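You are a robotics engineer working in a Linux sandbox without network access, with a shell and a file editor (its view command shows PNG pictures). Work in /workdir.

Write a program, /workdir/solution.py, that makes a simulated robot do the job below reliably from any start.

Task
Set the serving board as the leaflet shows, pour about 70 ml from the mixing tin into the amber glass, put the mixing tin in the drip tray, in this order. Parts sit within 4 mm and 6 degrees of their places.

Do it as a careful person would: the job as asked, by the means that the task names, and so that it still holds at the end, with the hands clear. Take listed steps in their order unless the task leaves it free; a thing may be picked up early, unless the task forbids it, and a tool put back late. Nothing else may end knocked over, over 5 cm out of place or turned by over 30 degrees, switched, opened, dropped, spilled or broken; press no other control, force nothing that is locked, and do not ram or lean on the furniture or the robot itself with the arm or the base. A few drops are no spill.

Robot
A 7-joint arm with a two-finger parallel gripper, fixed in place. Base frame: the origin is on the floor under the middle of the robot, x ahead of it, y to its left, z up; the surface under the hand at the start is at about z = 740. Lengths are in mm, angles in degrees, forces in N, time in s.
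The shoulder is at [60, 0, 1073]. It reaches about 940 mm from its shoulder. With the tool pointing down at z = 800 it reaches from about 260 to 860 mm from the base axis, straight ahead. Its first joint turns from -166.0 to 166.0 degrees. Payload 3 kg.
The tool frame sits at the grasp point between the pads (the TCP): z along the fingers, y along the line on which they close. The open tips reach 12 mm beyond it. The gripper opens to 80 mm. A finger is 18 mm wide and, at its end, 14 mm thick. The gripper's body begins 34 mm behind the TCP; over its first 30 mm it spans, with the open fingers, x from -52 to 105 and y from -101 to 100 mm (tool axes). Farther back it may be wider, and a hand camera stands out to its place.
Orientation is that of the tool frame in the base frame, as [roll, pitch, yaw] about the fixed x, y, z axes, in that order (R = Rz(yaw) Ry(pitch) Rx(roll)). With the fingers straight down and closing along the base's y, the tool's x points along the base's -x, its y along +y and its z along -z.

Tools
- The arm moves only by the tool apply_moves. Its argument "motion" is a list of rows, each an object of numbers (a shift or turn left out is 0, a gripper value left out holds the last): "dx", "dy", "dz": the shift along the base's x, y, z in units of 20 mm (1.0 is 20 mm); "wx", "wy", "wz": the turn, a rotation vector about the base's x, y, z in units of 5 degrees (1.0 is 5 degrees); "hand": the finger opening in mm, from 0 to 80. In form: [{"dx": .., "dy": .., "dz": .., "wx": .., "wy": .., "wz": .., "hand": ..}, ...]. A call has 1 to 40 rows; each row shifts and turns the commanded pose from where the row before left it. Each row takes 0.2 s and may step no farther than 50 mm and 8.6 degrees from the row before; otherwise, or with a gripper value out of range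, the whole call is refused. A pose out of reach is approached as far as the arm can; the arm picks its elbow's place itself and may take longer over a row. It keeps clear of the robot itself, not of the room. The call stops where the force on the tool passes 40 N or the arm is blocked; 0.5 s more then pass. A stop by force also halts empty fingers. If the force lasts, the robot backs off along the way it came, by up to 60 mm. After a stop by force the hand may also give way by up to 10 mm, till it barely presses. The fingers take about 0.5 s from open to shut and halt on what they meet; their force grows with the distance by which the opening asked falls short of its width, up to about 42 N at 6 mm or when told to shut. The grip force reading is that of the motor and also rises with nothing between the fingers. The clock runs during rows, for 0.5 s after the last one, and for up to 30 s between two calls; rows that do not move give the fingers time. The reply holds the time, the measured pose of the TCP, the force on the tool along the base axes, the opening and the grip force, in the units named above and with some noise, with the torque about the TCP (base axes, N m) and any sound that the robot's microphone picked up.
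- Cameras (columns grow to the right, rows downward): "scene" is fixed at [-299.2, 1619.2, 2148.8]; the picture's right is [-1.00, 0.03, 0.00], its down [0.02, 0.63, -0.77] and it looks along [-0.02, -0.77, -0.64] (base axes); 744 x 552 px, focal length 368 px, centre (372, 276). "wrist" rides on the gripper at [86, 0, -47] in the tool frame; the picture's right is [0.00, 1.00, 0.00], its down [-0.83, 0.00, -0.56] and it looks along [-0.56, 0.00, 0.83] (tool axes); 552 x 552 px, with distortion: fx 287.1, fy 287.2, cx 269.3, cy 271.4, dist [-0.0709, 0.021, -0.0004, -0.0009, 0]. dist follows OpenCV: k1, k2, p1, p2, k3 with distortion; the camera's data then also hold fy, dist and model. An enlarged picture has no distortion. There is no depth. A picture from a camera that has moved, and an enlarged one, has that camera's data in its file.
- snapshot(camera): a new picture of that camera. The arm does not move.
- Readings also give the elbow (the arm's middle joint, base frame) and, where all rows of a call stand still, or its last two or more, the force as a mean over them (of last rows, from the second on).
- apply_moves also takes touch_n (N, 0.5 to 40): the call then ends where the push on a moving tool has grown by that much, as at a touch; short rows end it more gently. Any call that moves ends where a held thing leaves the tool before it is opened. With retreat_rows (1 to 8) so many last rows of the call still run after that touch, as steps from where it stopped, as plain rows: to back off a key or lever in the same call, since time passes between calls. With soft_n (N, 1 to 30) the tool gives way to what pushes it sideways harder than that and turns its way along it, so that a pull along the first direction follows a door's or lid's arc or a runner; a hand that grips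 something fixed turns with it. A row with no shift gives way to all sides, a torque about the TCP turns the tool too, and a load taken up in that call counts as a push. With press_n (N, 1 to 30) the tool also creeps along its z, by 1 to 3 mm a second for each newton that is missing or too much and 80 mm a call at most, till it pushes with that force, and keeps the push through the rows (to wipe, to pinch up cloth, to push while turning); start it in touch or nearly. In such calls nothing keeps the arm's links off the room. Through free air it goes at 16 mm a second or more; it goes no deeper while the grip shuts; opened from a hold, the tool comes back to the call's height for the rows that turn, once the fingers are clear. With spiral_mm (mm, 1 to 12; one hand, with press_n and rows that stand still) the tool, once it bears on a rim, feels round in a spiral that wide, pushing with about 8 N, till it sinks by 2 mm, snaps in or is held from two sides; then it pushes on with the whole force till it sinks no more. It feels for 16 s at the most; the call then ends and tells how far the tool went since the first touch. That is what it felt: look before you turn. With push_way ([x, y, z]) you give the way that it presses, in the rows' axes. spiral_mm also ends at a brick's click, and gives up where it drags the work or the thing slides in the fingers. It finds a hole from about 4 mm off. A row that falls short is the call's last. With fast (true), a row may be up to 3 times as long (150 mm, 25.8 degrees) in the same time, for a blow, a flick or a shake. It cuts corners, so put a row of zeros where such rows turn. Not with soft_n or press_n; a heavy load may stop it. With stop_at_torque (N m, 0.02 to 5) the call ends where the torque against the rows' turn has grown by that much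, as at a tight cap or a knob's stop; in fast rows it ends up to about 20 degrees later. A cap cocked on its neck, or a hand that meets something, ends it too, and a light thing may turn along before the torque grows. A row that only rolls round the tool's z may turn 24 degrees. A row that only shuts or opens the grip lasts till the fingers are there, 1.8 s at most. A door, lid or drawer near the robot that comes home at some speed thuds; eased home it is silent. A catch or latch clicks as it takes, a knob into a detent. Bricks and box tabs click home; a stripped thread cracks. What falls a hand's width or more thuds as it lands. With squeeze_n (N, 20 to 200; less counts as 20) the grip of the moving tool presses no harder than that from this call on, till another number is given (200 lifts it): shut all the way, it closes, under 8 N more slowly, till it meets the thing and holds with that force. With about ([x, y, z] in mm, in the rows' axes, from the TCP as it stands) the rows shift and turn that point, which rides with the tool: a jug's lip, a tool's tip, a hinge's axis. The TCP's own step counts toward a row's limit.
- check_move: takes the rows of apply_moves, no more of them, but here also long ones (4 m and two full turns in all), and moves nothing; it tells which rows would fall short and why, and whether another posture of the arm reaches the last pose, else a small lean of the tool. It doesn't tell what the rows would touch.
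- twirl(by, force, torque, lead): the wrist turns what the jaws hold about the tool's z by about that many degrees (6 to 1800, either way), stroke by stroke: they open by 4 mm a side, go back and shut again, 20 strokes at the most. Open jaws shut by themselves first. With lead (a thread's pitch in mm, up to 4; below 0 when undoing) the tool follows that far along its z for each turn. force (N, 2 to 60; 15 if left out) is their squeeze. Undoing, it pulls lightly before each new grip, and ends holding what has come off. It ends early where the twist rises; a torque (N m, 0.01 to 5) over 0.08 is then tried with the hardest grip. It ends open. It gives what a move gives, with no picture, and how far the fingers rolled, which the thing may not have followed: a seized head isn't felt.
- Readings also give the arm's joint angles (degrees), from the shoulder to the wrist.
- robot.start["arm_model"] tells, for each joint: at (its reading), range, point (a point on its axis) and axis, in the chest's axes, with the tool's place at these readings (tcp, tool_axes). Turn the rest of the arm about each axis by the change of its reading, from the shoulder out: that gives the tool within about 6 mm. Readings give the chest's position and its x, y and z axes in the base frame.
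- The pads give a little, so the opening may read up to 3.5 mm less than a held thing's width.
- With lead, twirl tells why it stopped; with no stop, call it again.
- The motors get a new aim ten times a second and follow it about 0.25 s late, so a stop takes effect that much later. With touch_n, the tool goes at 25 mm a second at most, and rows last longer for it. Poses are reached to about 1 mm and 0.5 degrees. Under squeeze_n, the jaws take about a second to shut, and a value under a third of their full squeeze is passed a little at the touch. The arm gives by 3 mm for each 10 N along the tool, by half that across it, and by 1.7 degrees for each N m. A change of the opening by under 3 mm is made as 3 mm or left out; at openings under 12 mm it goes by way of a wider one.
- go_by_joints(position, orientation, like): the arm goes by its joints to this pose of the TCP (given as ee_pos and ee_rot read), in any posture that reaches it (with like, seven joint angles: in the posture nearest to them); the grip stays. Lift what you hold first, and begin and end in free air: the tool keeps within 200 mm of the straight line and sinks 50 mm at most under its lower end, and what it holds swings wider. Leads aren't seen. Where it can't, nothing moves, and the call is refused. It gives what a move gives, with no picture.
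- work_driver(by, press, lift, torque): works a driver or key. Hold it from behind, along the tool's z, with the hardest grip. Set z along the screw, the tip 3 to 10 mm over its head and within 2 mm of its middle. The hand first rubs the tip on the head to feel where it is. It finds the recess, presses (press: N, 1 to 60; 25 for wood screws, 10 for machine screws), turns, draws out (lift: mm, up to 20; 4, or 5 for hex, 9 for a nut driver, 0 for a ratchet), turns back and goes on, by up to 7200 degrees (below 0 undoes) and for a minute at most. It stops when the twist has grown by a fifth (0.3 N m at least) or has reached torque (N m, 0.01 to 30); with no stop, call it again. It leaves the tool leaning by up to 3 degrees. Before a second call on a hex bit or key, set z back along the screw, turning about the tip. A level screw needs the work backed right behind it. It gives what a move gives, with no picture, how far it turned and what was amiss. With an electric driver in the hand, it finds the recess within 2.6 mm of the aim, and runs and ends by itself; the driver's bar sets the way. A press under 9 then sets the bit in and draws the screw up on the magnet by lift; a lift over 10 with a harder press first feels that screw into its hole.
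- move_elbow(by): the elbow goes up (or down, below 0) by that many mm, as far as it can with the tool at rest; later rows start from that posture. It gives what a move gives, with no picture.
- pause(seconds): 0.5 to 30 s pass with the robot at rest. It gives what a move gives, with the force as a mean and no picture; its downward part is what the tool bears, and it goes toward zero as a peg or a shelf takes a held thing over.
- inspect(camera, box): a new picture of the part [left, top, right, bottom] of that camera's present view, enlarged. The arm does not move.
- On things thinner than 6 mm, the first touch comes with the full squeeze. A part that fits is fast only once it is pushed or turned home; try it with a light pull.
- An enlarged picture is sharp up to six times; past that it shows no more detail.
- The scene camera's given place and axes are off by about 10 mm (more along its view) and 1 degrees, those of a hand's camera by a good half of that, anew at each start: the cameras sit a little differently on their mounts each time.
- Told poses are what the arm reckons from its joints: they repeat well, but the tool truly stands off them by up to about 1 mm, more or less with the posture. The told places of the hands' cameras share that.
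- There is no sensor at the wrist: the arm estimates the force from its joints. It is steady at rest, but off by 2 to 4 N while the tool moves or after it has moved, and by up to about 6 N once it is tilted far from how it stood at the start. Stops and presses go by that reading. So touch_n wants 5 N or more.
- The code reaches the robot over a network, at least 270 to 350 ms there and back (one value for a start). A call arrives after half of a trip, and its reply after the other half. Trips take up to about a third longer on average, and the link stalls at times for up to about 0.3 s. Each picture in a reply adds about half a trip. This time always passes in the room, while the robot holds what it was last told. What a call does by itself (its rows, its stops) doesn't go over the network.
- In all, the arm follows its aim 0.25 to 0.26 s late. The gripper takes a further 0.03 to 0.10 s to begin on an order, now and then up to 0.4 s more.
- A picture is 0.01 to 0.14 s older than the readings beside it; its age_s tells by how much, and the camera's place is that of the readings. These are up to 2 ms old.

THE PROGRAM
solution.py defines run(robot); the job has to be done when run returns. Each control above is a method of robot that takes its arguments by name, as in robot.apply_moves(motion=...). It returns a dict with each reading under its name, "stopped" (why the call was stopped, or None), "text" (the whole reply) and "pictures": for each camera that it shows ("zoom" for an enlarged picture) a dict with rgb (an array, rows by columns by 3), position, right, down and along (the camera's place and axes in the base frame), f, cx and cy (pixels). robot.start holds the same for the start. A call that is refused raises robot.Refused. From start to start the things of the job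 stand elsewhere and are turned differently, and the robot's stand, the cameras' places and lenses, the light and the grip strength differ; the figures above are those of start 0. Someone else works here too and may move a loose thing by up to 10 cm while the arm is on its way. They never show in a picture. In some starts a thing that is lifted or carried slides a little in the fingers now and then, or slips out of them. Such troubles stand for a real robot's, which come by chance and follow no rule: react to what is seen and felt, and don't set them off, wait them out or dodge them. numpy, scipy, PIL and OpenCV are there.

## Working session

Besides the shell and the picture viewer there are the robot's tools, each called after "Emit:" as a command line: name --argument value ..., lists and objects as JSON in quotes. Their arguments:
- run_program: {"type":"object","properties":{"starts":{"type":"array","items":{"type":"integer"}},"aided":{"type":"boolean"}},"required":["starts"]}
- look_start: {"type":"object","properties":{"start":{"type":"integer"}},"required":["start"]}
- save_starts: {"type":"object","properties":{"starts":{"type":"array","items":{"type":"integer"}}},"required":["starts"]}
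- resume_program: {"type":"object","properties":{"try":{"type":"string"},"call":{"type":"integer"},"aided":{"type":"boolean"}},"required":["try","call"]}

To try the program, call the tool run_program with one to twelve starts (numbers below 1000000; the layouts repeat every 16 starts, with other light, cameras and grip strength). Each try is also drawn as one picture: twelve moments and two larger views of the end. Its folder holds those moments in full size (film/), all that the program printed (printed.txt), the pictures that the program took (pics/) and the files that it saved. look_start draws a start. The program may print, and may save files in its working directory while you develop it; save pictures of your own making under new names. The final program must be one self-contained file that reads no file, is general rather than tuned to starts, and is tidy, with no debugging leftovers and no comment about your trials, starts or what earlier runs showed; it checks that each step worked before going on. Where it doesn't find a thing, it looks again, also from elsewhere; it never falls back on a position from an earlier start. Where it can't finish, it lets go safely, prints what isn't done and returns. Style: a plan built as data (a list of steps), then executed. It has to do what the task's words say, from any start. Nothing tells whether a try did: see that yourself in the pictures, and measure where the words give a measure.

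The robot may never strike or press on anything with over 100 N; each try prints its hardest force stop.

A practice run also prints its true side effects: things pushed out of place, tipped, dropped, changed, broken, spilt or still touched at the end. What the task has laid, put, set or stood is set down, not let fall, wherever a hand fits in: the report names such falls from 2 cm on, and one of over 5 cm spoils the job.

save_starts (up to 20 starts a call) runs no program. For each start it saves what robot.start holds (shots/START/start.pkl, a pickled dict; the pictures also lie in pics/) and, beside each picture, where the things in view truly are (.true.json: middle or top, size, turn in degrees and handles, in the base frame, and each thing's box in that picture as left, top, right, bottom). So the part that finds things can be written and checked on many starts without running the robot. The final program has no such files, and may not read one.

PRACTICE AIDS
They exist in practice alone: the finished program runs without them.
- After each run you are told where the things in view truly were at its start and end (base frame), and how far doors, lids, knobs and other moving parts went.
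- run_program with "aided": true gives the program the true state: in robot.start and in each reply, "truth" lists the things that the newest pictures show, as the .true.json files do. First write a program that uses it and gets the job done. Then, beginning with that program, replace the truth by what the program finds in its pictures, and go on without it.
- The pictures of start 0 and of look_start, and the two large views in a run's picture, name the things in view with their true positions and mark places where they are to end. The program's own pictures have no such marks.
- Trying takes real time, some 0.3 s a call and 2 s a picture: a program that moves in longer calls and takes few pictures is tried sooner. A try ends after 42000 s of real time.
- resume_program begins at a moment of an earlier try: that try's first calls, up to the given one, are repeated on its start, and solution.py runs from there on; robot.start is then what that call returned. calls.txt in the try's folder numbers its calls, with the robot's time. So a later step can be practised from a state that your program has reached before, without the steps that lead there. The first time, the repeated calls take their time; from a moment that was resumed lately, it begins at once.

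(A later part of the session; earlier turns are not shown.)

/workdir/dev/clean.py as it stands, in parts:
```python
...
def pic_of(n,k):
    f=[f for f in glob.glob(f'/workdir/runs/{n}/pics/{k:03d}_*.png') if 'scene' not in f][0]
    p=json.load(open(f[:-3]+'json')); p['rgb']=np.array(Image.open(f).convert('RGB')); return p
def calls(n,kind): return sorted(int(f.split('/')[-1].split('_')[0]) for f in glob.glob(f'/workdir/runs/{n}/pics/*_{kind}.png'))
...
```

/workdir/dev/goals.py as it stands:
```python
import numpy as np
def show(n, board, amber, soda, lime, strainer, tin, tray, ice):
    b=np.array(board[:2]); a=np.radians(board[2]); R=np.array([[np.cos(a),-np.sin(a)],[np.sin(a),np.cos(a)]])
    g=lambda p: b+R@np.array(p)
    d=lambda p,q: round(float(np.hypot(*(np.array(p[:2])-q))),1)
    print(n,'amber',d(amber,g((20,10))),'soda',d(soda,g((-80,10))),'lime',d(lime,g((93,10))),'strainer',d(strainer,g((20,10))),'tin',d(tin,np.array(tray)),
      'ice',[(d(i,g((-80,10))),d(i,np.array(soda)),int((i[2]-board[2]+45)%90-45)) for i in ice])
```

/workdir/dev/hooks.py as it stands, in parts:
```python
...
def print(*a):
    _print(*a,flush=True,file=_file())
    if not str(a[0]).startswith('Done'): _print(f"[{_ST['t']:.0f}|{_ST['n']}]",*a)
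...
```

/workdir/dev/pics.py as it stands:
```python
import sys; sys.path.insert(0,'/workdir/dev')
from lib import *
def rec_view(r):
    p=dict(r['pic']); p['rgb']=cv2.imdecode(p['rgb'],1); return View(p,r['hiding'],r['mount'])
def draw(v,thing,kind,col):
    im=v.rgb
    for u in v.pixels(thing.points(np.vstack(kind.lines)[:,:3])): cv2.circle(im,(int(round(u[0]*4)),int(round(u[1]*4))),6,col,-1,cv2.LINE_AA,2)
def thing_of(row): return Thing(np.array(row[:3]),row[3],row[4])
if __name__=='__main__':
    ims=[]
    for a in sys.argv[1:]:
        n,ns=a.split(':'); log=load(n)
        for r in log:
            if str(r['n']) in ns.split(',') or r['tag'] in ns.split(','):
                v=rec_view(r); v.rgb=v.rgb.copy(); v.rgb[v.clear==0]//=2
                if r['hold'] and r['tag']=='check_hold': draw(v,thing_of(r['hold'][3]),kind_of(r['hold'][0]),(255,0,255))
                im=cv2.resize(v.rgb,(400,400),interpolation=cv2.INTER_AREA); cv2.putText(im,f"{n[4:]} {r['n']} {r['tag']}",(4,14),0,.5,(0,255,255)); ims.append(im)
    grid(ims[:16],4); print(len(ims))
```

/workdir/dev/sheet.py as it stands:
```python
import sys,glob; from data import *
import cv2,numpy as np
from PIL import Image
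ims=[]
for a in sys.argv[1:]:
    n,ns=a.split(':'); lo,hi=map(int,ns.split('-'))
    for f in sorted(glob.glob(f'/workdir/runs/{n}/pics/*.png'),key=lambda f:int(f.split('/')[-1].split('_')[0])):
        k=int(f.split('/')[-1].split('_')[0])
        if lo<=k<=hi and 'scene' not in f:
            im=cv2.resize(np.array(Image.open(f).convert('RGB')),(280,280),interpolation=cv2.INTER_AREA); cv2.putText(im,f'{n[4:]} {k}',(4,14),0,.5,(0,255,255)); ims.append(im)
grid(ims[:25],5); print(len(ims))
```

Emit:
run_program --starts '[134,135,136,137,139,140,142,143]'

```text
start 134: the program ran to its end; ended at 1021 s after 526 calls; force stops 0; side effects: none; picture: runs/045_start134/film.png
truly, at the start (base frame, mm): serving board middle [319.0, 462.0, 752.0], turned -49.0 degrees; amber glass middle [380.0, 735.0, 810.0], turned -129.0 degrees; soda glass middle [471.0, 554.0, 810.0], turned -179.0 degrees; ice block middle [84.0, 575.0, 758.0], turned -33.0 degrees; ice block middle [134.0, 542.0, 758.0], turned -33.0 degrees; ice block middle [117.0, 625.0, 758.0], turned -33.0 degrees; ice block middle [167.0, 593.0, 758.0], turned -33.0 degrees; ice block middle [150.0, 676.0, 758.0], turned -33.0 degrees; ice block middle [200.0, 643.0, 758.0], turned -33.0 degrees; cone strainer middle [434.0, 191.0, 762.0], turned -172.0 degrees; garnish lime middle [184.0, 441.0, 752.0], turned -148.0 degrees; mixing tin middle [532.0, 299.0, 803.0], turned 130.0 degrees; serve drips top [565.0, 433.0, 744.0], turned -29.0 degrees
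truly, at the end (base frame, mm): serving board middle [319.0, 462.0, 752.0], turned -49.0 degrees; amber glass middle [339.0, 453.0, 822.0], turned -29.0 degrees; soda glass middle [275.0, 530.0, 822.0], turned -126.0 degrees; ice block middle [274.0, 530.0, 807.0], turned -47.0 degrees; ice block middle [274.0, 530.0, 836.0], turned 130.0 degrees; ice block middle [274.0, 530.0, 778.0], turned 43.0 degrees; cone strainer middle [340.0, 453.0, 884.0], turned -132.0 degrees; mixing tin middle [565.0, 432.0, 807.0], turned -35.0 degrees; serve drips top [565.0, 433.0, 744.0], turned -29.0 degrees; shipping label middle [727.0, 303.0, 815.0], turned -45.0 degrees; drip tray middle [565.0, 433.0, 746.0], turned -29.0 degrees; label feeder middle [750.0, 326.0, 777.0], turned -45.0 degrees; bitters box middle [601.0, 241.0, 756.0], turned -45.0 degrees; leaflet middle [561.0, 788.0, 873.0], turned -51.0 degrees; strainer rest middle [417.0, 276.0, 760.0], turned -45.0 degrees; dried rosemary box middle [655.0, 186.0, 753.0], turned -45.0 degrees
Done: the soda glass in the end recess.
Done: the amber glass in the middle recess.
Done: ice block 1 into the amber glass.
Done: a square stack of 1 in the amber glass.
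Done: ice block 2 into the amber glass.
Done: a square stack of 2 in the amber glass.
Done: ice block 3 into the amber glass.
Done: a square stack of 3 in the amber glass.
Done: ice block 1 into the soda glass.
Done: a square stack of 1 in the soda glass.
Done: ice block 2 into the soda glass.
Done: a square stack of 2 in the soda glass.
Done: ice block 3 into the soda glass.
Done: a square stack of 3 in the soda glass.
Done: the lime in the small recess.
Done: the strainer on the amber glass.
Poured 72 ml.
Done: 70 ml in the amber glass.
Done: the mixing tin in the drip tray.

start 135: the program ran to its end; ended at 1266 s after 707 calls; force stops 0; side effects: none; picture: runs/045_start135/film.png
truly, at the start (base frame, mm): serving board middle [307.0, 477.0, 752.0], turned -45.0 degrees; amber glass middle [358.0, 640.0, 810.0], turned 65.0 degrees; soda glass middle [209.0, 409.0, 810.0], turned -72.0 degrees; ice block middle [71.0, 580.0, 758.0], turned -45.0 degrees; ice block middle [113.0, 537.0, 758.0], turned -45.0 degrees; ice block middle [113.0, 622.0, 758.0], turned -45.0 degrees; ice block middle [156.0, 580.0, 758.0], turned -45.0 degrees; ice block middle [156.0, 665.0, 758.0], turned -45.0 degrees; ice block middle [198.0, 622.0, 758.0], turned -45.0 degrees; cone strainer middle [604.0, 387.0, 762.0], turned -120.0 degrees; garnish lime middle [402.0, 527.0, 752.0], turned -49.0 degrees; mixing tin middle [495.0, 304.0, 803.0], turned -42.0 degrees; serve drips top [595.0, 419.0, 744.0], turned 140.0 degrees
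truly, at the end (base frame, mm): serving board middle [307.0, 477.0, 752.0], turned -45.0 degrees; amber glass middle [327.0, 469.0, 822.0], turned -161.0 degrees; soda glass middle [258.0, 542.0, 822.0], turned -85.0 degrees; ice block middle [257.0, 541.0, 807.0], turned -137.0 degrees; ice block middle [257.0, 541.0, 778.0], turned -47.0 degrees; ice block middle [258.0, 543.0, 836.0], turned -45.0 degrees; cone strainer middle [326.0, 470.0, 884.0], turned -63.0 degrees; garnish lime middle [380.0, 417.0, 764.0], turned -124.0 degrees; mixing tin middle [595.0, 419.0, 807.0], turned 28.0 degrees; serve drips top [595.0, 419.0, 744.0], turned 140.0 degrees; rosemary tuft middle [581.0, 427.0, 758.0], turned 61.0 degrees; drip tray middle [595.0, 419.0, 746.0], turned 140.0 degrees; shipping label middle [692.0, 267.0, 815.0], turned -45.0 degrees; leaflet middle [550.0, 739.0, 873.0], turned -48.0 degrees; label feeder middle [715.0, 291.0, 777.0], turned -45.0 degrees; bitters box middle [566.0, 205.0, 756.0], turned -45.0 degrees
Done: the soda glass in the end recess.
Trouble with the amber glass in the middle recess: a move ended early (stopped in row 1: the held thing left the tool; the commanded pose is now the measured one).
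Done: the amber glass in the middle recess.
Trouble with ice block 1 into the amber glass: a move ended early (stopped in row 3: the held thing left the tool; the commanded pose is now the measured one).
Done: ice block 1 into the amber glass.
Done: a square stack of 1 in the amber glass.
Done: ice block 2 into the amber glass.
Done: a square stack of 2 in the amber glass.
Done: ice block 3 into the amber glass.
Done: a square stack of 3 in the amber glass.
Done: ice block 1 into the soda glass.
Done: a square stack of 1 in the soda glass.
Done: ice block 2 into the soda glass.
Done: a square stack of 2 in the soda glass.
Done: ice block 3 into the soda glass.
Done: a square stack of 3 in the soda glass.
Done: the lime in the small recess.
Done: the strainer on the amber glass.
Poured 75 ml.
Done: 70 ml in the amber glass.
Done: the mixing tin in the drip tray.

start 136: the program ran to its end; ended at 1328 s after 704 calls; force stops 0; side effects: serve tin was dropped, not set down; picture: runs/045_start136/film.png
truly, at the start (base frame, mm): serving board middle [255.0, 449.0, 752.0], turned -136.0 degrees; amber glass middle [535.0, 512.0, 810.0], turned -137.0 degrees; soda glass middle [312.0, 745.0, 810.0], turned -158.0 degrees; ice block middle [57.0, 527.0, 758.0], turned -53.0 degrees; ice block middle [93.0, 479.0, 758.0], turned -53.0 degrees; ice block middle [106.0, 563.0, 758.0], turned -53.0 degrees; ice block middle [141.0, 515.0, 758.0], turned -53.0 degrees; ice block middle [154.0, 598.0, 758.0], turned -53.0 degrees; ice block middle [190.0, 550.0, 758.0], turned -53.0 degrees; cone strainer middle [377.0, 611.0, 762.0], turned 33.0 degrees; garnish lime middle [386.0, 388.0, 752.0], turned -152.0 degrees; mixing tin middle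 [455.0, 317.0, 803.0], turned 93.0 degrees; serve drips top [599.0, 403.0, 744.0], turned -43.0 degrees; ice tray middle [124.0, 539.0, 744.0], turned -53.0 degrees
truly, at the end (base frame, mm): serving board middle [255.0, 449.0, 752.0], turned -136.0 degrees; amber glass middle [248.0, 430.0, 822.0], turned -7.0 degrees; soda glass middle [318.0, 498.0, 822.0], turned 19.0 degrees; ice block middle [319.0, 499.0, 807.0], turned 132.0 degrees; ice block middle [319.0, 499.0, 836.0], turned -139.0 degrees; cone strainer middle [249.0, 429.0, 884.0], turned 62.0 degrees; garnish lime middle [195.0, 378.0, 764.0], turned -48.0 degrees; mixing tin middle [516.0, 264.0, 780.0], turned 60.0 degrees; serve drips top [599.0, 403.0, 744.0], turned -43.0 degrees; ice tray middle [124.0, 539.0, 744.0], turned -53.0 degrees
Trouble with the soda glass in the end recess: a move ended early (stopped in row 4: the held thing left the tool; the commanded pose is now the measured one).
Done: the soda glass in the end recess.
Done: the amber glass in the middle recess.
Trouble with ice block 1 into the amber glass: a move ended early (stopped in row 3: the held thing left the tool; the commanded pose is now the measured one).
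Done: ice block 1 into the amber glass.
Done: a square stack of 1 in the amber glass.
Done: ice block 2 into the amber glass.
Done: a square stack of 2 in the amber glass.
Done: ice block 3 into the amber glass.
Done: a square stack of 3 in the amber glass.
Done: ice block 1 into the soda glass.
Done: a square stack of 1 in the soda glass.
Done: ice block 2 into the soda glass.
Trouble with a square stack of 2 in the soda glass: a move ended early (stopped in row 3: the held thing left the tool; the commanded pose is now the measured one).
Trouble with a square stack of 2 in the soda glass: a move ended early (stopped in row 7: the held thing left the tool; the commanded pose is now the measured one).
Done: a square stack of 2 in the soda glass.
Done: ice block 3 into the soda glass.
Done: a square stack of 3 in the soda glass.
Done: the lime in the small recess.
Done: the strainer on the amber glass.
Poured 75 ml.
Done: 70 ml in the amber glass.
Trouble with the mixing tin in the drip tray: a move ended early (stopped in row 7: the held thing left the tool; the commanded pose is now the measured one).
Trouble with the mixing tin in the drip tray: the mixing tin is not where it was.
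Trouble with the mixing tin in the drip tray: the mixing tin has not been found.
Trouble with the mixing tin in the drip tray: the mixing tin has not been found.
Trouble with the mixing tin in the drip tray: the mixing tin has not been found.
Trouble with the mixing tin in the drip tray: the mixing tin has not been found.
Trouble with the mixing tin in the drip tray: the mixing tin has not been found.
Trouble with the mixing tin in the drip tray: the mixing tin has not been found.
Not done: the mixing tin in the drip tray.

start 137: the program ran to its end; ended at 968 s after 524 calls; force stops 0; side effects: none; picture: runs/045_start137/film.png
truly, at the start (base frame, mm): serving board middle [558.0, 199.0, 752.0], turned -41.0 degrees; amber glass middle [767.0, 270.0, 810.0], turned 32.0 degrees; soda glass middle [528.0, 562.0, 810.0], turned -27.0 degrees; ice block middle [277.0, 296.0, 758.0], turned -41.0 degrees; ice block middle [322.0, 256.0, 758.0], turned -41.0 degrees; ice block middle [317.0, 341.0, 758.0], turned -41.0 degrees; ice block middle [362.0, 301.0, 758.0], turned -41.0 degrees; ice block middle [356.0, 386.0, 758.0], turned -41.0 degrees; ice block middle [401.0, 346.0, 758.0], turned -41.0 degrees; cone strainer middle [681.0, 60.0, 762.0], turned -52.0 degrees; garnish lime middle [526.0, 77.0, 752.0], turned -146.0 degrees; mixing tin middle [621.0, 373.0, 803.0], turned -110.0 degrees; serve drips top [859.0, 149.0, 744.0], turned -26.0 degrees
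truly, at the end (base frame, mm): serving board middle [558.0, 199.0, 752.0], turned -41.0 degrees; amber glass middle [579.0, 194.0, 822.0], turned -174.0 degrees; soda glass middle [505.0, 259.0, 822.0], turned -173.0 degrees; ice block middle [506.0, 258.0, 778.0], turned -130.0 degrees; ice block middle [506.0, 258.0, 807.0], turned -40.0 degrees; ice block middle [504.0, 260.0, 836.0], turned -42.0 degrees; cone strainer middle [579.0, 194.0, 884.0], turned 12.0 degrees; garnish lime middle [634.0, 146.0, 764.0], turned -142.0 degrees; mixing tin middle [859.0, 150.0, 807.0], turned -36.0 degrees; serve drips top [859.0, 149.0, 744.0], turned -26.0 degrees; shipping label middle [939.0, 20.0, 815.0], turned -45.0 degrees; drip tray middle [859.0, 149.0, 746.0], turned -26.0 degrees; label feeder middle [962.0, 44.0, 777.0], turned -45.0 degrees; bitters box middle [813.0, -42.0, 756.0], turned -45.0 degrees; strainer rest middle [629.0, -7.0, 760.0], turned -45.0 degrees; leaflet middle [802.0, 500.0, 873.0], turned -45.0 degrees
Done: the soda glass in the end recess.
Done: the amber glass in the middle recess.
Done: ice block 1 into the amber glass.
Done: a square stack of 1 in the amber glass.
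Done: ice block 2 into the amber glass.
Done: a square stack of 2 in the amber glass.
Done: ice block 3 into the amber glass.
Done: a square stack of 3 in the amber glass.
Done: ice block 1 into the soda glass.
Done: a square stack of 1 in the soda glass.
Trouble with ice block 2 into the soda glass: the ice block 2 is not where it should be.
Done: ice block 2 into the soda glass.
Done: a square stack of 2 in the soda glass.
Done: ice block 3 into the soda glass.
Done: a square stack of 3 in the soda glass.
Done: the lime in the small recess.
Done: the strainer on the amber glass.
Poured 68 ml.
Done: 70 ml in the amber glass.
Done: the mixing tin in the drip tray.

start 139: the program ran to its end; ended at 862 s after 477 calls; force stops 0; side effects: none; picture: runs/045_start139/film.png
truly, at the start (base frame, mm): serving board middle [285.0, 408.0, 752.0], turned -41.0 degrees; amber glass middle [394.0, 525.0, 810.0], turned 160.0 degrees; soda glass middle [294.0, 565.0, 810.0], turned 120.0 degrees; ice block middle [50.0, 560.0, 758.0], turned -40.0 degrees; ice block middle [95.0, 521.0, 758.0], turned -40.0 degrees; ice block middle [89.0, 606.0, 758.0], turned -40.0 degrees; ice block middle [134.0, 567.0, 758.0], turned -40.0 degrees; ice block middle [127.0, 651.0, 758.0], turned -40.0 degrees; ice block middle [173.0, 613.0, 758.0], turned -40.0 degrees; cone strainer middle [231.0, 276.0, 762.0], turned -9.0 degrees; garnish lime middle [127.0, 386.0, 752.0], turned -90.0 degrees; mixing tin middle [432.0, 273.0, 803.0], turned -82.0 degrees; serve drips top [551.0, 325.0, 744.0], turned -42.0 degrees
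truly, at the end (base frame, mm): serving board middle [285.0, 408.0, 752.0], turned -41.0 degrees; amber glass middle [307.0, 402.0, 822.0], turned 73.0 degrees; soda glass middle [231.0, 468.0, 822.0], turned 53.0 degrees; ice block middle [232.0, 467.0, 778.0], turned -39.0 degrees; ice block middle [229.0, 468.0, 836.0], turned -41.0 degrees; ice block middle [232.0, 467.0, 807.0], turned 51.0 degrees; cone strainer middle [308.0, 402.0, 884.0], turned -110.0 degrees; garnish lime middle [362.0, 352.0, 764.0], turned 107.0 degrees; mixing tin middle [550.0, 324.0, 807.0], turned 43.0 degrees; serve drips top [551.0, 325.0, 744.0], turned -42.0 degrees; rosemary tuft middle [558.0, 309.0, 764.0], turned 52.0 degrees; shipping label middle [656.0, 232.0, 815.0], turned -45.0 degrees; drip tray middle [551.0, 325.0, 746.0], turned -42.0 degrees; label feeder middle [679.0, 256.0, 777.0], turned -45.0 degrees; bitters box middle [530.0, 170.0, 756.0], turned -45.0 degrees; strainer rest middle [346.0, 205.0, 760.0], turned -45.0 degrees
Done: the soda glass in the end recess.
Done: the amber glass in the middle recess.
Done: ice block 1 into the amber glass.
Done: a square stack of 1 in the amber glass.
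Done: ice block 2 into the amber glass.
Done: a square stack of 2 in the amber glass.
Done: ice block 3 into the amber glass.
Done: a square stack of 3 in the amber glass.
Done: ice block 1 into the soda glass.
Done: a square stack of 1 in the soda glass.
Done: ice block 2 into the soda glass.
Done: a square stack of 2 in the soda glass.
Done: ice block 3 into the soda glass.
Done: a square stack of 3 in the soda glass.
Done: the lime in the small recess.
Done: the strainer on the amber glass.
Poured 69 ml.
Done: 70 ml in the amber glass.
Done: the mixing tin in the drip tray.

start 140: the program ran to its end; ended at 1322 s after 678 calls; force stops 0; side effects: none; picture: runs/045_start140/film.png
truly, at the start (base frame, mm): serving board middle [299.0, 522.0, 752.0], turned -43.0 degrees; amber glass middle [473.0, 564.0, 810.0], turned -113.0 degrees; soda glass middle [276.0, 809.0, 810.0], turned 177.0 degrees; ice block middle [56.0, 635.0, 758.0], turned -46.0 degrees; ice block middle [98.0, 592.0, 758.0], turned -46.0 degrees; ice block middle [99.0, 677.0, 758.0], turned -46.0 degrees; ice block middle [141.0, 634.0, 758.0], turned -46.0 degrees; ice block middle [143.0, 719.0, 758.0], turned -46.0 degrees; ice block middle [184.0, 676.0, 758.0], turned -46.0 degrees; cone strainer middle [186.0, 463.0, 762.0], turned 44.0 degrees; garnish lime middle [268.0, 330.0, 752.0], turned 169.0 degrees; mixing tin middle [432.0, 673.0, 803.0], turned -175.0 degrees; serve drips top [547.0, 439.0, 744.0], turned -156.0 degrees
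truly, at the end (base frame, mm): serving board middle [299.0, 522.0, 752.0], turned -43.0 degrees; amber glass middle [320.0, 517.0, 822.0], turned 137.0 degrees; soda glass middle [247.0, 584.0, 822.0], turned 59.0 degrees; cone strainer middle [320.0, 517.0, 884.0], turned 151.0 degrees; garnish lime middle [374.0, 466.0, 764.0], turned 141.0 degrees; mixing tin middle [547.0, 439.0, 807.0], turned -10.0 degrees; serve drips top [547.0, 439.0, 744.0], turned -156.0 degrees; shipping label middle [691.0, 338.0, 815.0], turned -45.0 degrees; label feeder middle [715.0, 362.0, 777.0], turned -45.0 degrees; drip tray middle [547.0, 439.0, 746.0], turned -156.0 degrees; bitters box middle [566.0, 276.0, 756.0], turned -45.0 degrees; dried rosemary box middle [620.0, 222.0, 753.0], turned -45.0 degrees; strainer rest middle [382.0, 311.0, 760.0], turned -45.0 degrees; whiskey stones box middle [488.0, 198.0, 753.0], turned -45.0 degrees; leaflet middle [581.0, 792.0, 873.0], turned -42.0 degrees; cane sugar box middle [547.0, 140.0, 755.0], turned -45.0 degrees
Done: the soda glass in the end recess.
Trouble with the amber glass in the middle recess: a move ended early (stopped in row 4: the held thing left the tool; the commanded pose is now the measured one).
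Done: the amber glass in the middle recess.
Done: ice block 1 into the amber glass.
Done: a square stack of 1 in the amber glass.
Done: ice block 2 into the amber glass.
Done: a square stack of 2 in the amber glass.
Done: ice block 3 into the amber glass.
Done: a square stack of 3 in the amber glass.
Trouble with ice block 1 into the soda glass: the ice block 5 is not where it was.
Done: ice block 1 into the soda glass.
Done: a square stack of 1 in the soda glass.
Done: ice block 2 into the soda glass.
Done: a square stack of 2 in the soda glass.
Done: ice block 3 into the soda glass.
Done: a square stack of 3 in the soda glass.
Done: the lime in the small recess.
Done: the strainer on the amber glass.
Poured 70 ml.
Done: 70 ml in the amber glass.
Done: the mixing tin in the drip tray.

start 142: the program ran to its end; ended at 1037 s after 534 calls; force stops 0; side effects: none; picture: runs/045_start142/film.png
truly, at the start (base frame, mm): serving board middle [351.0, 520.0, 752.0], turned -44.0 degrees; amber glass middle [479.0, 552.0, 810.0], turned -10.0 degrees; soda glass middle [435.0, 628.0, 810.0], turned 136.0 degrees; ice block middle [80.0, 618.0, 758.0], turned -48.0 degrees; ice block middle [121.0, 573.0, 758.0], turned -48.0 degrees; ice block middle [124.0, 658.0, 758.0], turned -48.0 degrees; ice block middle [165.0, 614.0, 758.0], turned -48.0 degrees; ice block middle [169.0, 699.0, 758.0], turned -48.0 degrees; ice block middle [209.0, 654.0, 758.0], turned -48.0 degrees; cone strainer middle [385.0, 294.0, 758.0], turned -61.0 degrees; garnish lime middle [205.0, 468.0, 752.0], turned -77.0 degrees; mixing tin middle [465.0, 348.0, 803.0], turned -61.0 degrees; serve drips top [612.0, 472.0, 744.0], turned -124.0 degrees
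truly, at the end (base frame, mm): serving board middle [351.0, 520.0, 752.0], turned -44.0 degrees; amber glass middle [372.0, 514.0, 822.0], turned -173.0 degrees; soda glass middle [298.0, 583.0, 822.0], turned 51.0 degrees; ice block middle [297.0, 584.0, 836.0], turned -42.0 degrees; cone strainer middle [372.0, 514.0, 884.0], turned 122.0 degrees; garnish lime middle [425.0, 463.0, 764.0], turned 149.0 degrees; mixing tin middle [611.0, 472.0, 807.0], turned -122.0 degrees; serve drips top [612.0, 472.0, 744.0], turned -124.0 degrees; shipping label middle [691.0, 338.0, 815.0], turned -45.0 degrees; label feeder middle [715.0, 362.0, 777.0], turned -45.0 degrees; drip tray middle [612.0, 472.0, 746.0], turned -124.0 degrees; bitters box middle [566.0, 276.0, 756.0], turned -45.0 degrees; dried rosemary box middle [620.0, 222.0, 753.0], turned -45.0 degrees; brown carton left top flap middle [786.0, 158.0, 748.0], turned to 0.0 degrees (shut 90.0, open 0.0); whiskey stones box middle [488.0, 198.0, 753.0], turned -45.0 degrees; cane sugar box middle [547.0, 140.0, 755.0], turned -45.0 degrees
truly, parts that move: brown carton left top flap turns from 90 (shut) to 0 (open) degrees: 0 at the start, 0 to 0 on the way, 0 at the end
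Done: the soda glass in the end recess.
Done: the amber glass in the middle recess.
Done: ice block 1 into the amber glass.
Done: a square stack of 1 in the amber glass.
Done: ice block 2 into the amber glass.
Done: a square stack of 2 in the amber glass.
Done: ice block 3 into the amber glass.
Done: a square stack of 3 in the amber glass.
Done: ice block 1 into the soda glass.
Done: a square stack of 1 in the soda glass.
Done: ice block 2 into the soda glass.
Done: a square stack of 2 in the soda glass.
Done: ice block 3 into the soda glass.
Done: a square stack of 3 in the soda glass.
Done: the lime in the small recess.
Done: the strainer on the amber glass.
Poured 72 ml.
Done: 70 ml in the amber glass.
Done: the mixing tin in the drip tray.

start 143: the program ran to its end; ended at 921 s after 522 calls; force stops 0; side effects: none; picture: runs/045_start143/film.png
truly, at the start (base frame, mm): serving board middle [366.0, 553.0, 752.0], turned 137.0 degrees; amber glass middle [463.0, 631.0, 810.0], turned 16.0 degrees; soda glass middle [165.0, 576.0, 810.0], turned -64.0 degrees; ice block middle [34.0, 703.0, 758.0], turned -43.0 degrees; ice block middle [78.0, 662.0, 758.0], turned -43.0 degrees; ice block middle [75.0, 747.0, 758.0], turned -43.0 degrees; ice block middle [119.0, 706.0, 758.0], turned -43.0 degrees; ice block middle [115.0, 791.0, 758.0], turned -43.0 degrees; ice block middle [159.0, 750.0, 758.0], turned -43.0 degrees; cone strainer middle [519.0, 446.0, 762.0], turned -143.0 degrees; garnish lime middle [232.0, 521.0, 752.0], turned -28.0 degrees; mixing tin middle [406.0, 751.0, 803.0], turned 167.0 degrees; serve drips top [580.0, 557.0, 744.0], turned 62.0 degrees
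truly, at the end (base frame, mm): serving board middle [366.0, 553.0, 752.0], turned 137.0 degrees; amber glass middle [343.0, 559.0, 822.0], turned -103.0 degrees; soda glass middle [417.0, 490.0, 822.0], turned -91.0 degrees; ice block middle [416.0, 491.0, 807.0], turned -42.0 degrees; ice block middle [416.0, 491.0, 836.0], turned 46.0 degrees; ice block middle [417.0, 488.0, 778.0], turned 47.0 degrees; cone strainer middle [344.0, 559.0, 884.0], turned -157.0 degrees; garnish lime middle [291.0, 610.0, 764.0], turned 18.0 degrees; mixing tin middle [580.0, 556.0, 807.0], turned 88.0 degrees; serve drips top [580.0, 557.0, 744.0], turned 62.0 degrees; drip tray middle [580.0, 557.0, 746.0], turned 62.0 degrees; leaflet middle [622.0, 807.0, 873.0], turned -41.0 degrees; shipping label middle [692.0, 409.0, 815.0], turned -45.0 degrees; label feeder middle [715.0, 432.0, 777.0], turned -45.0 degrees; bitters box middle [566.0, 346.0, 756.0], turned -45.0 degrees; strainer rest middle [382.0, 382.0, 760.0], turned -45.0 degrees
Done: the soda glass in the end recess.
Done: the amber glass in the middle recess.
Done: ice block 1 into the amber glass.
Done: a square stack of 1 in the amber glass.
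Done: ice block 2 into the amber glass.
Done: a square stack of 2 in the amber glass.
Done: ice block 3 into the amber glass.
Done: a square stack of 3 in the amber glass.
Done: ice block 1 into the soda glass.
Done: a square stack of 1 in the soda glass.
Done: ice block 2 into the soda glass.
Done: a square stack of 2 in the soda glass.
Done: ice block 3 into the soda glass.
Done: a square stack of 3 in the soda glass.
Done: the lime in the small recess.
Done: the strainer on the amber glass.
Poured 70 ml.
Done: 70 ml in the amber glass.
Done: the mixing tin in the drip tray.
```

```bash
cd /workdir/dev; cat > g045.py <<'E'
from goals import show
show(134,(319,462,-49),(339,453),(275,530),(0,0),(340,453),(565,432),(565,433),[(274,530,-47),(274,530,130),(274,530,43)])
show(135,(307,477,-45),(327,469),(258,542),(380,417),(326,470),(595,419),(595,419),[(257,541,-137),(257,541,-47),(258,543,-45)])
show(136,(255,449,-136),(248,430),(318,498),(195,378),(249,429),(516,264),(599,403),[(319,499,132),(319,499,-139)])
show(137,(558,199,-41),(579,194),(505,259),(634,146),(579,194),(859,150),(859,149),[(506,258,-130),(506,258,-40),(504,260,-42)])
show(139,(285,408,-41),(307,402),(231,468),(362,352),(308,402),(550,324),(551,325),[(232,467,-39),(229,468,-41),(232,467,51)])
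show(140,(299,522,-43),(320,517),(247,584),(374,466),(320,517),(547,439),(547,439),[])
show(142,(351,520,-44),(372,514),(298,583),(425,463),(372,514),(611,472),(612,472),[(297,584,-42)])
show(143,(366,553,137),(343,559),(417,490),(291,610),(344,559),(580,556),(580,557),[(416,491,-42),(416,491,46),(417,488,47)])
E
python g045.py; ls ../runs/045_start136/pics/*.png | sed 's/.*\///' | sort -n | tail -90 | tr '\n' ' ' | sed 's/_zoom.png/z/g; s/_wrist.png/w/g; s/_scene.png/s/g'; echo; tail -190 ../runs/045_start136/calls.txt | head -70 | paste - - -
```

```text
134 amber 0.8 soda 1.4 lime 555.8 strainer 0.6 tin 1.0 ice [(1.1, 1.0, 2), (1.1, 1.0, -1), (1.1, 1.0, 2)]
135 amber 1.5 soda 1.4 lime 1.3 strainer 2.2 tin 0.0 ice [(0.6, 1.4, -2), (0.6, 1.4, -2), (2.4, 1.0, 0)]
136 amber 2.1 soda 1.6 lime 0.8 strainer 1.8 tin 161.9 ice [(1.7, 1.4, -2), (1.7, 1.4, -3)]
137 amber 0.9 soda 0.8 lime 0.9 strainer 0.9 tin 1.0 ice [(2.1, 1.4, 1), (2.1, 1.4, 1), (1.0, 1.4, -1)]
139 amber 0.5 soda 0.2 lime 2.5 strainer 1.4 tin 1.4 ice [(1.3, 1.4, 2), (2.2, 2.0, 0), (1.3, 1.4, 2)]
140 amber 1.4 soda 0.3 lime 0.2 strainer 1.4 tin 0.0 ice []
142 amber 0.8 soda 2.4 lime 0.4 strainer 0.8 tin 1.0 ice [(3.6, 1.4, 2)]
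143 amber 1.6 soda 1.3 lime 0.9 strainer 0.6 tin 1.0 ice [(1.7, 1.4, 1), (1.7, 1.4, -1), (3.2, 2.0, 0)]
471w 473z 484z 487w 489z 492z 499z 507z 508z 511z 515z 518z 521z 524z 526w 528z 536z 537z 540z 544w 546z 550z 559z 561w 563z 564z 572z 573z 577w 579z 581z 586z 588w 590z 591z 599z 602w 604z 608z 617z 619z 620z 624z 628z 629z 638w 640z 644z 651z 658w 660z 665w 667w 669w 672w 674w 676w 680w 682w 684w 686w 688w 690w 693w 697w 699w 701w 703w 706w 708w 710w 715w 717w 719w 721w 724w 726w 731w 733w 735w 737w 740w 742w 745w 750w 752w 754w 756w 759w 761w 
515 908.1 s apply_moves	516 909.1 s apply_moves	517 912.3 s apply_moves
518 913.5 s apply_moves	519 916.7 s apply_moves	520 919.4 s apply_moves
521 919.7 s inspect	522 920.3 s inspect	523 922.1 s apply_moves
524 928.0 s apply_moves	525 928.3 s snapshot	526 930.9 s apply_moves
527 931.2 s inspect	528 932.6 s apply_moves	529 932.9 s inspect
530 935.2 s apply_moves	531 936.2 s apply_moves	532 938.0 s apply_moves
533 939.5 s apply_moves	534 939.9 s inspect	535 944.7 s apply_moves
536 945.0 s snapshot	537 946.2 s apply_moves	538 946.5 s inspect
539 947.1 s inspect	540 949.2 s apply_moves	541 950.2 s apply_moves
542 951.2 s apply_moves	543 955.0 s apply_moves	544 956.1 s apply_moves
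545 958.4 s apply_moves	546 960.1 s apply_moves	547 960.4 s inspect
548 962.3 s apply_moves	549 968.9 s apply_moves	550 969.2 s snapshot
551 971.2 s apply_moves	552 971.5 s inspect	553 972.8 s apply_moves
554 973.8 s apply_moves	555 974.9 s apply_moves	556 975.2 s inspect
557 980.3 s apply_moves	558 982.7 s apply_moves	559 983.7 s apply_moves
560 984.8 s apply_moves	561 985.9 s apply_moves	562 987.6 s apply_moves
563 989.0 s apply_moves	564 989.3 s inspect	565 991.4 s pause
566 991.7 s inspect	567 992.4 s inspect	568 1001.1 s apply_moves
569 1003.0 s apply_moves	570 1007.0 s apply_moves	571 1007.3 s inspect
572 1016.6 s apply_moves	573 1019.0 s apply_moves	574 1020.8 s pause
575 1021.2 s inspect	576 1021.8 s inspect	577 1030.5 s apply_moves
578 1034.1 s apply_moves	579 1038.4 s apply_moves	580 1039.7 s apply_moves
581 1042.9 s apply_moves	582 1044.2 s apply_moves	583 1050.0 s apply_moves
584 1050.3 s snapshot		
```

View /workdir/runs/045_start136/film.png

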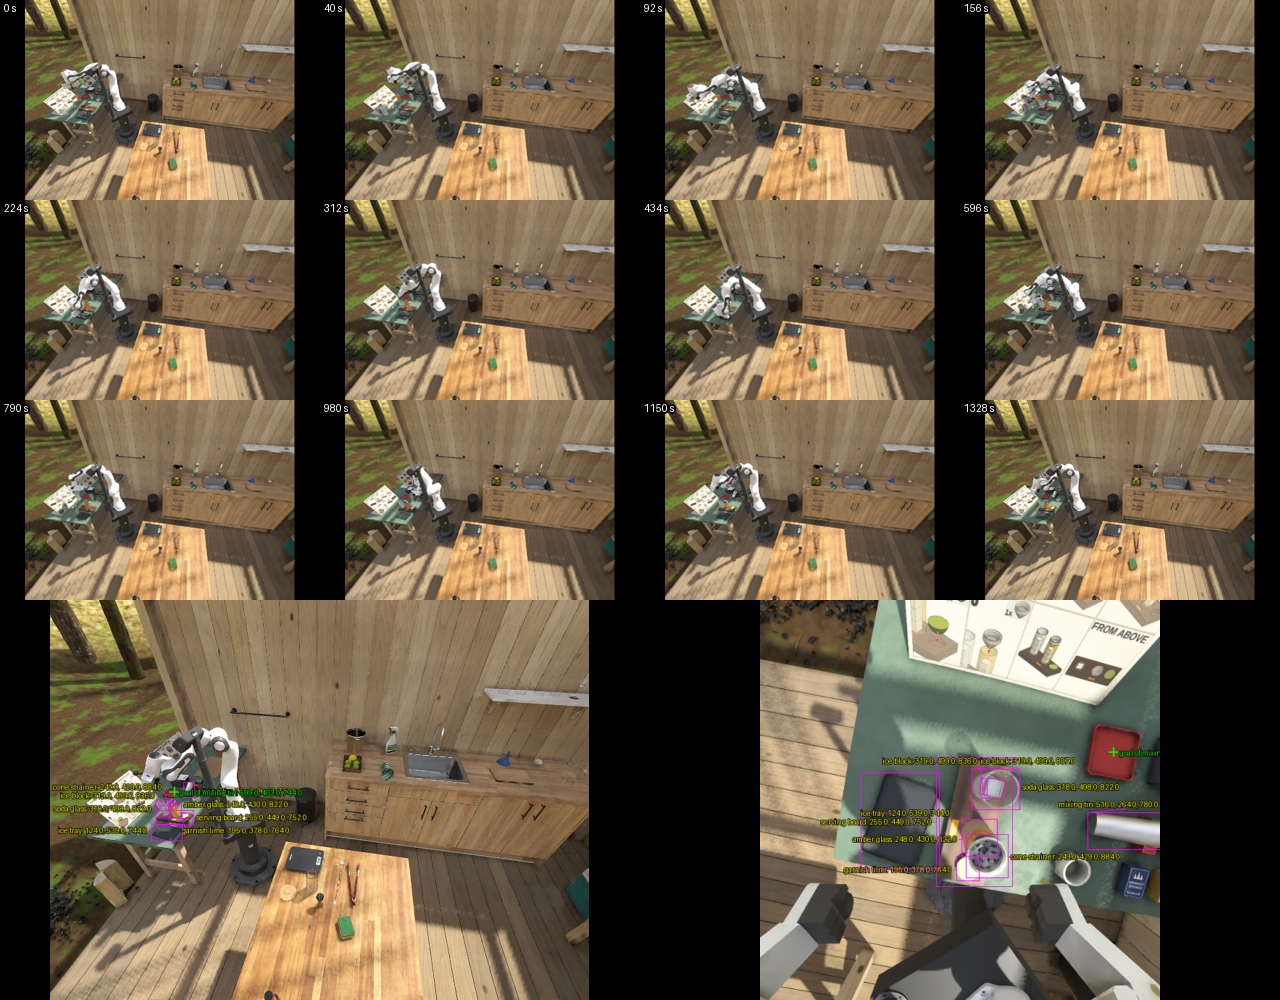

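```bash
cd /workdir/dev; sed -n 575,612p ../runs/045_start136/calls.txt | paste - - -; python sheet.py 045_start136:599-680; python - <<'E'
from clean import *
n='045_start136'
for k in (617,619,620,624,628,629,638,640,644,651,658,660):
    p=pic_of(n,k); print(k,np.round(p['position']),np.round(p['along'],2))
E
```

```text
575 1021.2 s inspect	576 1021.8 s inspect	577 1030.5 s apply_moves
578 1034.1 s apply_moves	579 1038.4 s apply_moves	580 1039.7 s apply_moves
581 1042.9 s apply_moves	582 1044.2 s apply_moves	583 1050.0 s apply_moves
584 1050.3 s snapshot	585 1052.3 s apply_moves	586 1052.6 s inspect
587 1053.9 s apply_moves	588 1054.9 s apply_moves	589 1055.9 s apply_moves
590 1056.2 s inspect	591 1059.3 s apply_moves	592 1060.3 s apply_moves
593 1061.3 s apply_moves	594 1062.3 s apply_moves	595 1064.1 s apply_moves
596 1065.5 s apply_moves	597 1065.8 s inspect	598 1068.2 s apply_moves
599 1069.7 s pause	600 1071.1 s apply_moves	601 1072.8 s apply_moves
602 1074.1 s apply_moves	603 1077.0 s apply_moves	604 1077.3 s snapshot
605 1079.3 s apply_moves	606 1079.6 s inspect	607 1082.1 s apply_moves
608 1087.2 s apply_moves	609 1088.9 s go_by_joints	610 1089.2 s snapshot
611 1094.0 s apply_moves	612 1094.3 s snapshot	
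23
617 [462. 298. 952.] [-0.2  0.6 -0.8]
619 [462. 298. 952.] [-0.2  0.6 -0.8]
620 [462. 298. 952.] [-0.2  0.6 -0.8]
624 [268. 442. 971.] [-0.5 -0.7 -0.5]
628 [ 270.  388. 1078.] [-0.6  0.1 -0.8]
629 [ 270.  388. 1078.] [-0.6  0.1 -0.8]
638 [ 393.  274. 1111.] [ 0.3  0.2 -0.9]
640 [393. 273. 969.] [ 0.3  0.2 -0.9]
644 [393. 273. 948.] [ 0.3  0.2 -0.9]
651 [394. 272. 952.] [ 0.3  0.2 -0.9]
658 [ 438.  242. 1112.] [ 0.1  0.4 -0.9]
660 [437. 242. 971.] [ 0.1  0.4 -0.9]
```

View /workdir/dev/v.png

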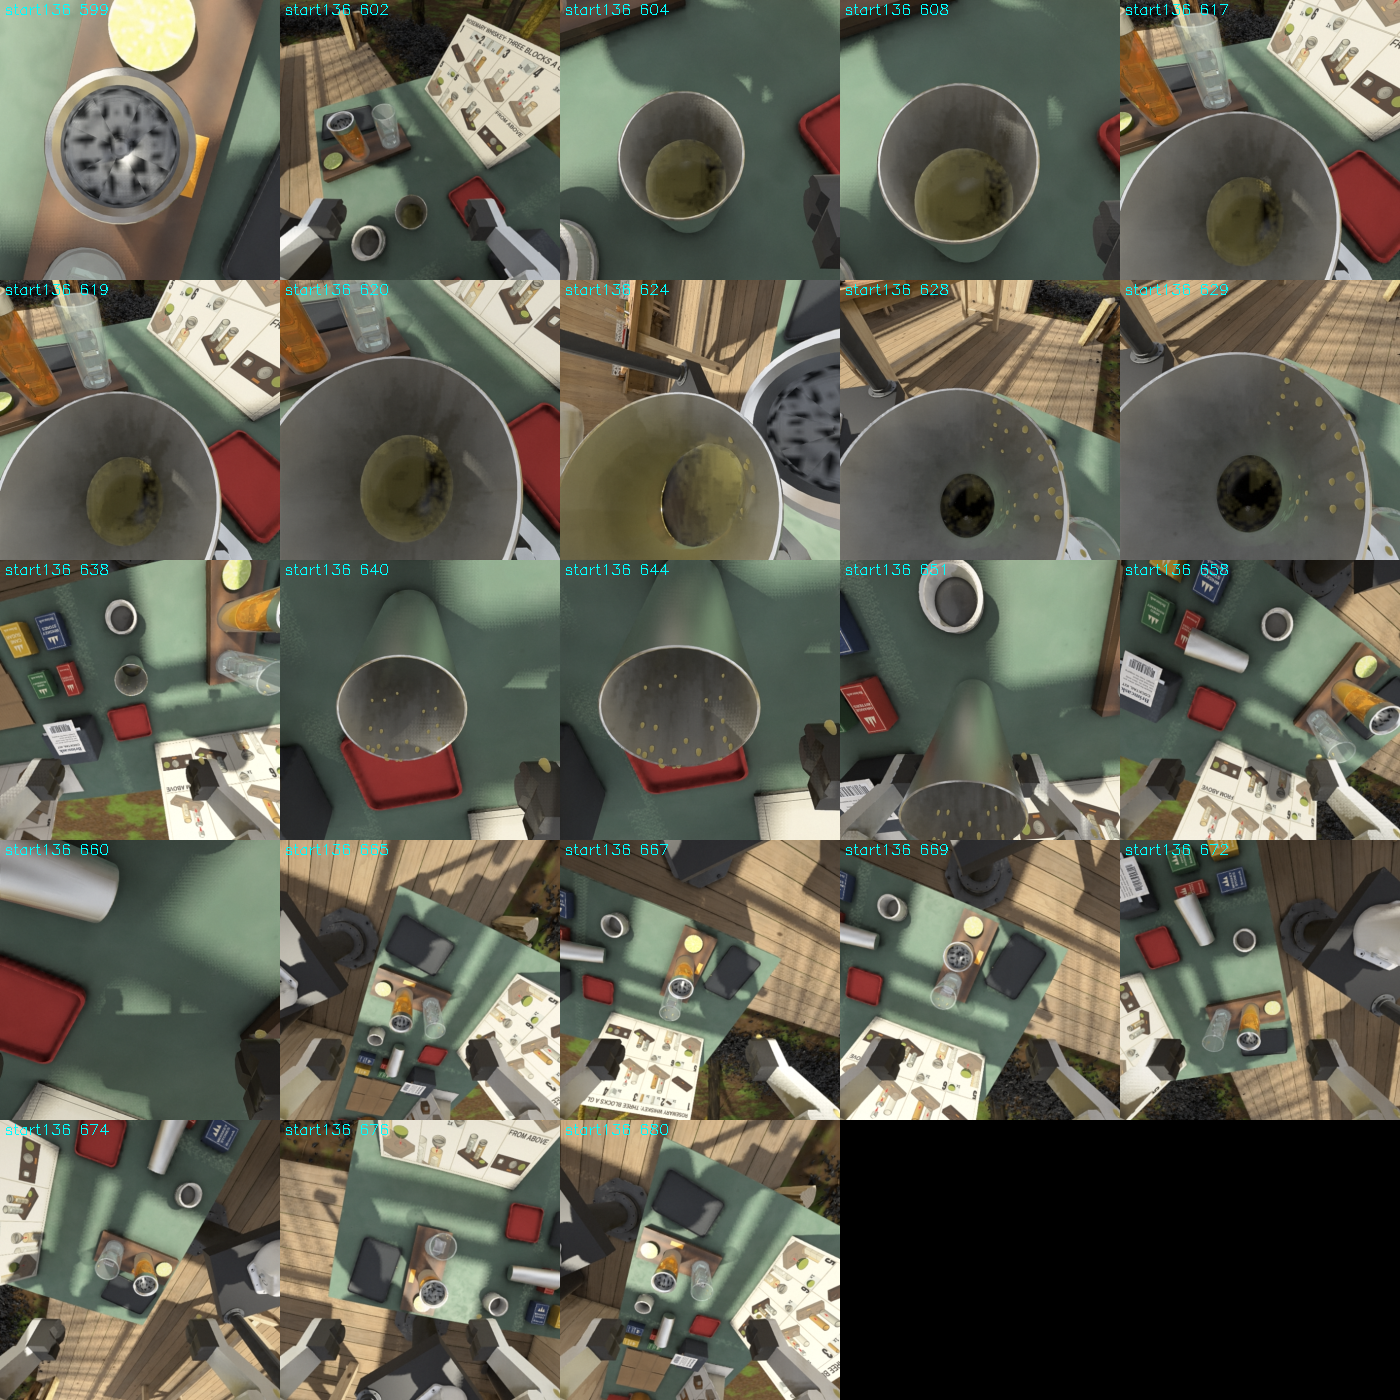

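```bash
cd /workdir; for d in runs/042_* runs/044_* runs/045_*; do python - $d <<'E'
import sys
L=[l.split() for l in open(sys.argv[1]+'/calls.txt') if l.strip()]
p=[i for i,l in enumerate(L) if l[-1]=='pause']
print(sys.argv[1],int(sys.argv[1].split('start')[1])%16,'calls after last pause',len(L)-p[-1])
E
done; cat runs/043_start125/printed.txt | head; cat dev/surv.py; cat dev/replay.py; sed -n 1,60p dev/surv3.py
```

```text
runs/042_start100 4 calls after last pause 37
runs/042_start101 5 calls after last pause 39
runs/042_start102 6 calls after last pause 34
runs/042_start103 7 calls after last pause 34
runs/042_start110 14 calls after last pause 38
runs/042_start96 0 calls after last pause 38
runs/042_start98 2 calls after last pause 16
runs/042_start99 3 calls after last pause 42
runs/044_start128 0 calls after last pause 35
runs/044_start129 1 calls after last pause 16
runs/044_start130 2 calls after last pause 14
runs/044_start131 3 calls after last pause 36
runs/044_start132 4 calls after last pause 39
runs/044_start133 5 calls after last pause 38
runs/044_start138 10 calls after last pause 39
runs/044_start141 13 calls after last pause 38
runs/045_start134 6 calls after last pause 38
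runs/045_start135 7 calls after last pause 35
runs/045_start136 8 calls after last pause 106
runs/045_start137 9 calls after last pause 34
runs/045_start139 11 calls after last pause 35
runs/045_start140 12 calls after last pause 37
runs/045_start142 14 calls after last pause 37
runs/045_start143 15 calls after last pause 38
[697|375] Poured 70 ml.
[746|397] Trouble with the mixing tin in the drip tray: a move ended early (stopped in row 9: the held thing left the tool; the commanded pose is now the measured one).
[754|403] Trouble with the mixing tin in the drip tray: the mixing tin seems to have been moved.
[782|418] Trouble with the mixing tin in the drip tray: the mixing tin has not been found.
[821|432] Trouble with the mixing tin in the drip tray: the mixing tin has not been found.
[861|446] Trouble with the mixing tin in the drip tray: the mixing tin has not been found.
[904|463] Trouble with the mixing tin in the drip tray: the mixing tin has not been found.
[944|477] Trouble with the mixing tin in the drip tray: the mixing tin has not been found.
[987|494] Trouble with the mixing tin in the drip tray: the mixing tin has not been found.
[996|495] Not done: the mixing tin in the drip tray.
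"""Survey cases: (name, views, closer, truth, placed)"""
import sys; sys.path.insert(0,'/workdir/dev')
from pics import *
from replay import FakeRobot
def truths(recs):
    T={};ice=[]
    for r in recs:
        I=[t for t in r['truth'] if t['name']=='ice block']
        if len(I)>=len(ice): ice=I
        for t in r['truth']:
            if t['name']=='ice block': continue
            if 'centre' in t: T[NAMES.get(t['name'],t['name'])]=t
            elif 'top' in t and 'drip tray' not in T: T['drip tray']=dict(centre=[*t['top'][:2],746.],size=[110,110,12],yaw=t['yaw'],tilt=0,foot_top_z=[740,752])
    return T,ice
def first_survey(n):
    f=f'/workdir/dev/cache/{n}.pkl'
    if os.path.exists(f): return pickle.load(open(f,'rb'))
    log=load(n); out=None
    if log and isinstance(log[0],dict) and 'tag' in log[0]:
        S=[]
        for r in log:
            if r['tag']=='survey': S.append(r)
            elif S: break
        if S and 'pic' in S[0]:
            S=[r for r in S if 'dist' in r['pic']][-7:]
            S=[r for r in S if r['reading']['ee_pos'][2]<1225 or True]
            out=[dict(pic=r['pic'],hiding=r['hiding'],truth=r['truth'],mount=np.zeros(6)) for r in S]
        elif S:
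            out=[]
            for r in S:
                v=view_of(r,np.zeros(6)); p=dict(list(r['pictures'].values())[-1]); p['rgb']=cv2.imencode('.png',p['rgb'])[1]
                out.append(dict(pic=p,hiding=v.hiding,truth=r['truth'],mount=np.zeros(6)))
    if out and out[0]['truth']:
        try:
            m=fit_mount([rec_view(r) for r in out])
            for r in out: r['mount']=m
        except Trouble: out=None
    else: out=None
    pickle.dump(out,open(f,'wb')); return out
def names():
    seen={}
    for d in sorted(glob.glob('/workdir/runs/*/log.pkl')):
        n=d.split('/')[3]
        if int(n[:3])>=9: seen.setdefault(int(n.split('start')[1]),[]).append(n)
    return seen
def all_cases():
    out=[]
    for k,ns in sorted(names().items()):
        for n in ns[::-1]:
            if first_survey(n): out.append(n); break
    return out
if __name__=='__main__':
    os.makedirs('/workdir/dev/cache',exist_ok=True); c=all_cases(); print(len(c),c)
import sys; sys.path.insert(0,'/workdir/dev')
from pics import *
import pickle
class FakeRobot:
    Refused=RuntimeError
    def __init__(s,n):
        k=int(n.split('start')[1])%16; s.start=pickle.load(open(f'/workdir/shots/{k}/start.pkl','rb'))
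def scene_at(n,call):
    log=[r for r in load(n) if r['n']<=call]; w=Worker(FakeRobot(n)); s=w.scene; r=log[-1]
    s.things={k:thing_of(v) for k,v in r['things'].items()}; s.mount=r['mount']
    last=max(i for i,x in enumerate(log) if x['tag']=='survey'); first=last
    while first and log[first-1]['tag']=='survey': first-=1
    views=[]
    for x in log[first:last+1]:
        if 'dist' in x['pic']: x=dict(x,mount=s.mount); views.append(rec_view(x))
    now=s.things; nxt=[x for x in load(n) if x['n']>log[last]['n'] and 'board' in x['things']]
    s.things={k:thing_of(v) for k,v in nxt[0]['things'].items()} if nxt else now
    s.map_clutter(views); s.things=now
    w.arm.reading=r['reading']; w.arm.aim=w.arm.measured()
    if r['hold']: s.hold=Hold(*r['hold'][:3])
    return w
def show_room(s,*without,file='/workdir/dev/v.png'):
    h=s.room(*without).heights; im=cv2.applyColorMap(np.clip((h-735)*1.5,0,255).astype(np.uint8),cv2.COLORMAP_JET); im[h==0]=40; im[(h==0)&s.table]=90
    cv2.imwrite(file,cv2.resize(im[::-1],None,fx=1.3,fy=1.3,interpolation=cv2.INTER_NEAREST))
from surv import *
def one(n):
    S=first_survey(n); V=[rec_view(r) for r in S]; T,ice=truths(S)
    w=Worker(FakeRobot(n)); s=w.scene; b=T['board']; t0=time.time()
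    s.cast=colour_cast(V,table_points(b['centre'],300.))
    for v in V: v.cast=s.cast
    s.refind_board(V,Thing(at_height(b['centre'],764.),b['yaw']))
    try: s.identify(V,[])
    except Trouble as e: return n,s.cast,str(e),{}
    out=[]; sc={}
    for name in ('board','drip tray','ice tray',*LOOSE):
        t=T.get(name); th=s.things.get(name)
        if th is None: out.append(f'{name} MISSING'); continue
        sc[name]=th.score
        if t is None: out.append(f'{name} no truth'); continue
        e=apart(kind_of(name).middle(th),t['centre'])
        if e>(9 if t['tilt']>5 else 4) or abs(th.tilt-t['tilt'])>12: out.append(f"{name} off {e:.0f} s{th.score:.2f} tilt {th.tilt:.0f}/{t['tilt']}")
    B=[th for k,th in s.things.items() if k.startswith('ice b')]
    good=[min(apart(th.top,t['centre']) for t in ice)<5 for th in B]
    if sum(good)<6: out.append(f'ice {sum(good)}/{len(B)}/{len(ice)}')
    sc['ice']=min([th.score for th in B] or [0])
    if T.get('strainer',{}).get('tilt',0)>5: sc['toppled']=sc.pop('strainer',0)
    return n,s.cast,f'{time.time()-t0:.0f}s '+'; '.join(out),sc
if __name__=='__main__':
    from multiprocessing import Pool
    cv2.setNumThreads(1); np.set_printoptions(precision=2)
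    with Pool(2) as p: R=p.map(one,sys.argv[1:] or all_cases(),1)
    for n,c,o,sc in R:
        if len(o)>4 or 'toppled' in sc: print(n,c,o,round(sc.get('toppled',0),2) or '')
    for k in sorted({k for r in R for k in r[3]}): print(k,np.sort([r[3][k] for r in R if k in r[3]])[[0,1,2,-1]] if len(R)>10 else '')
```

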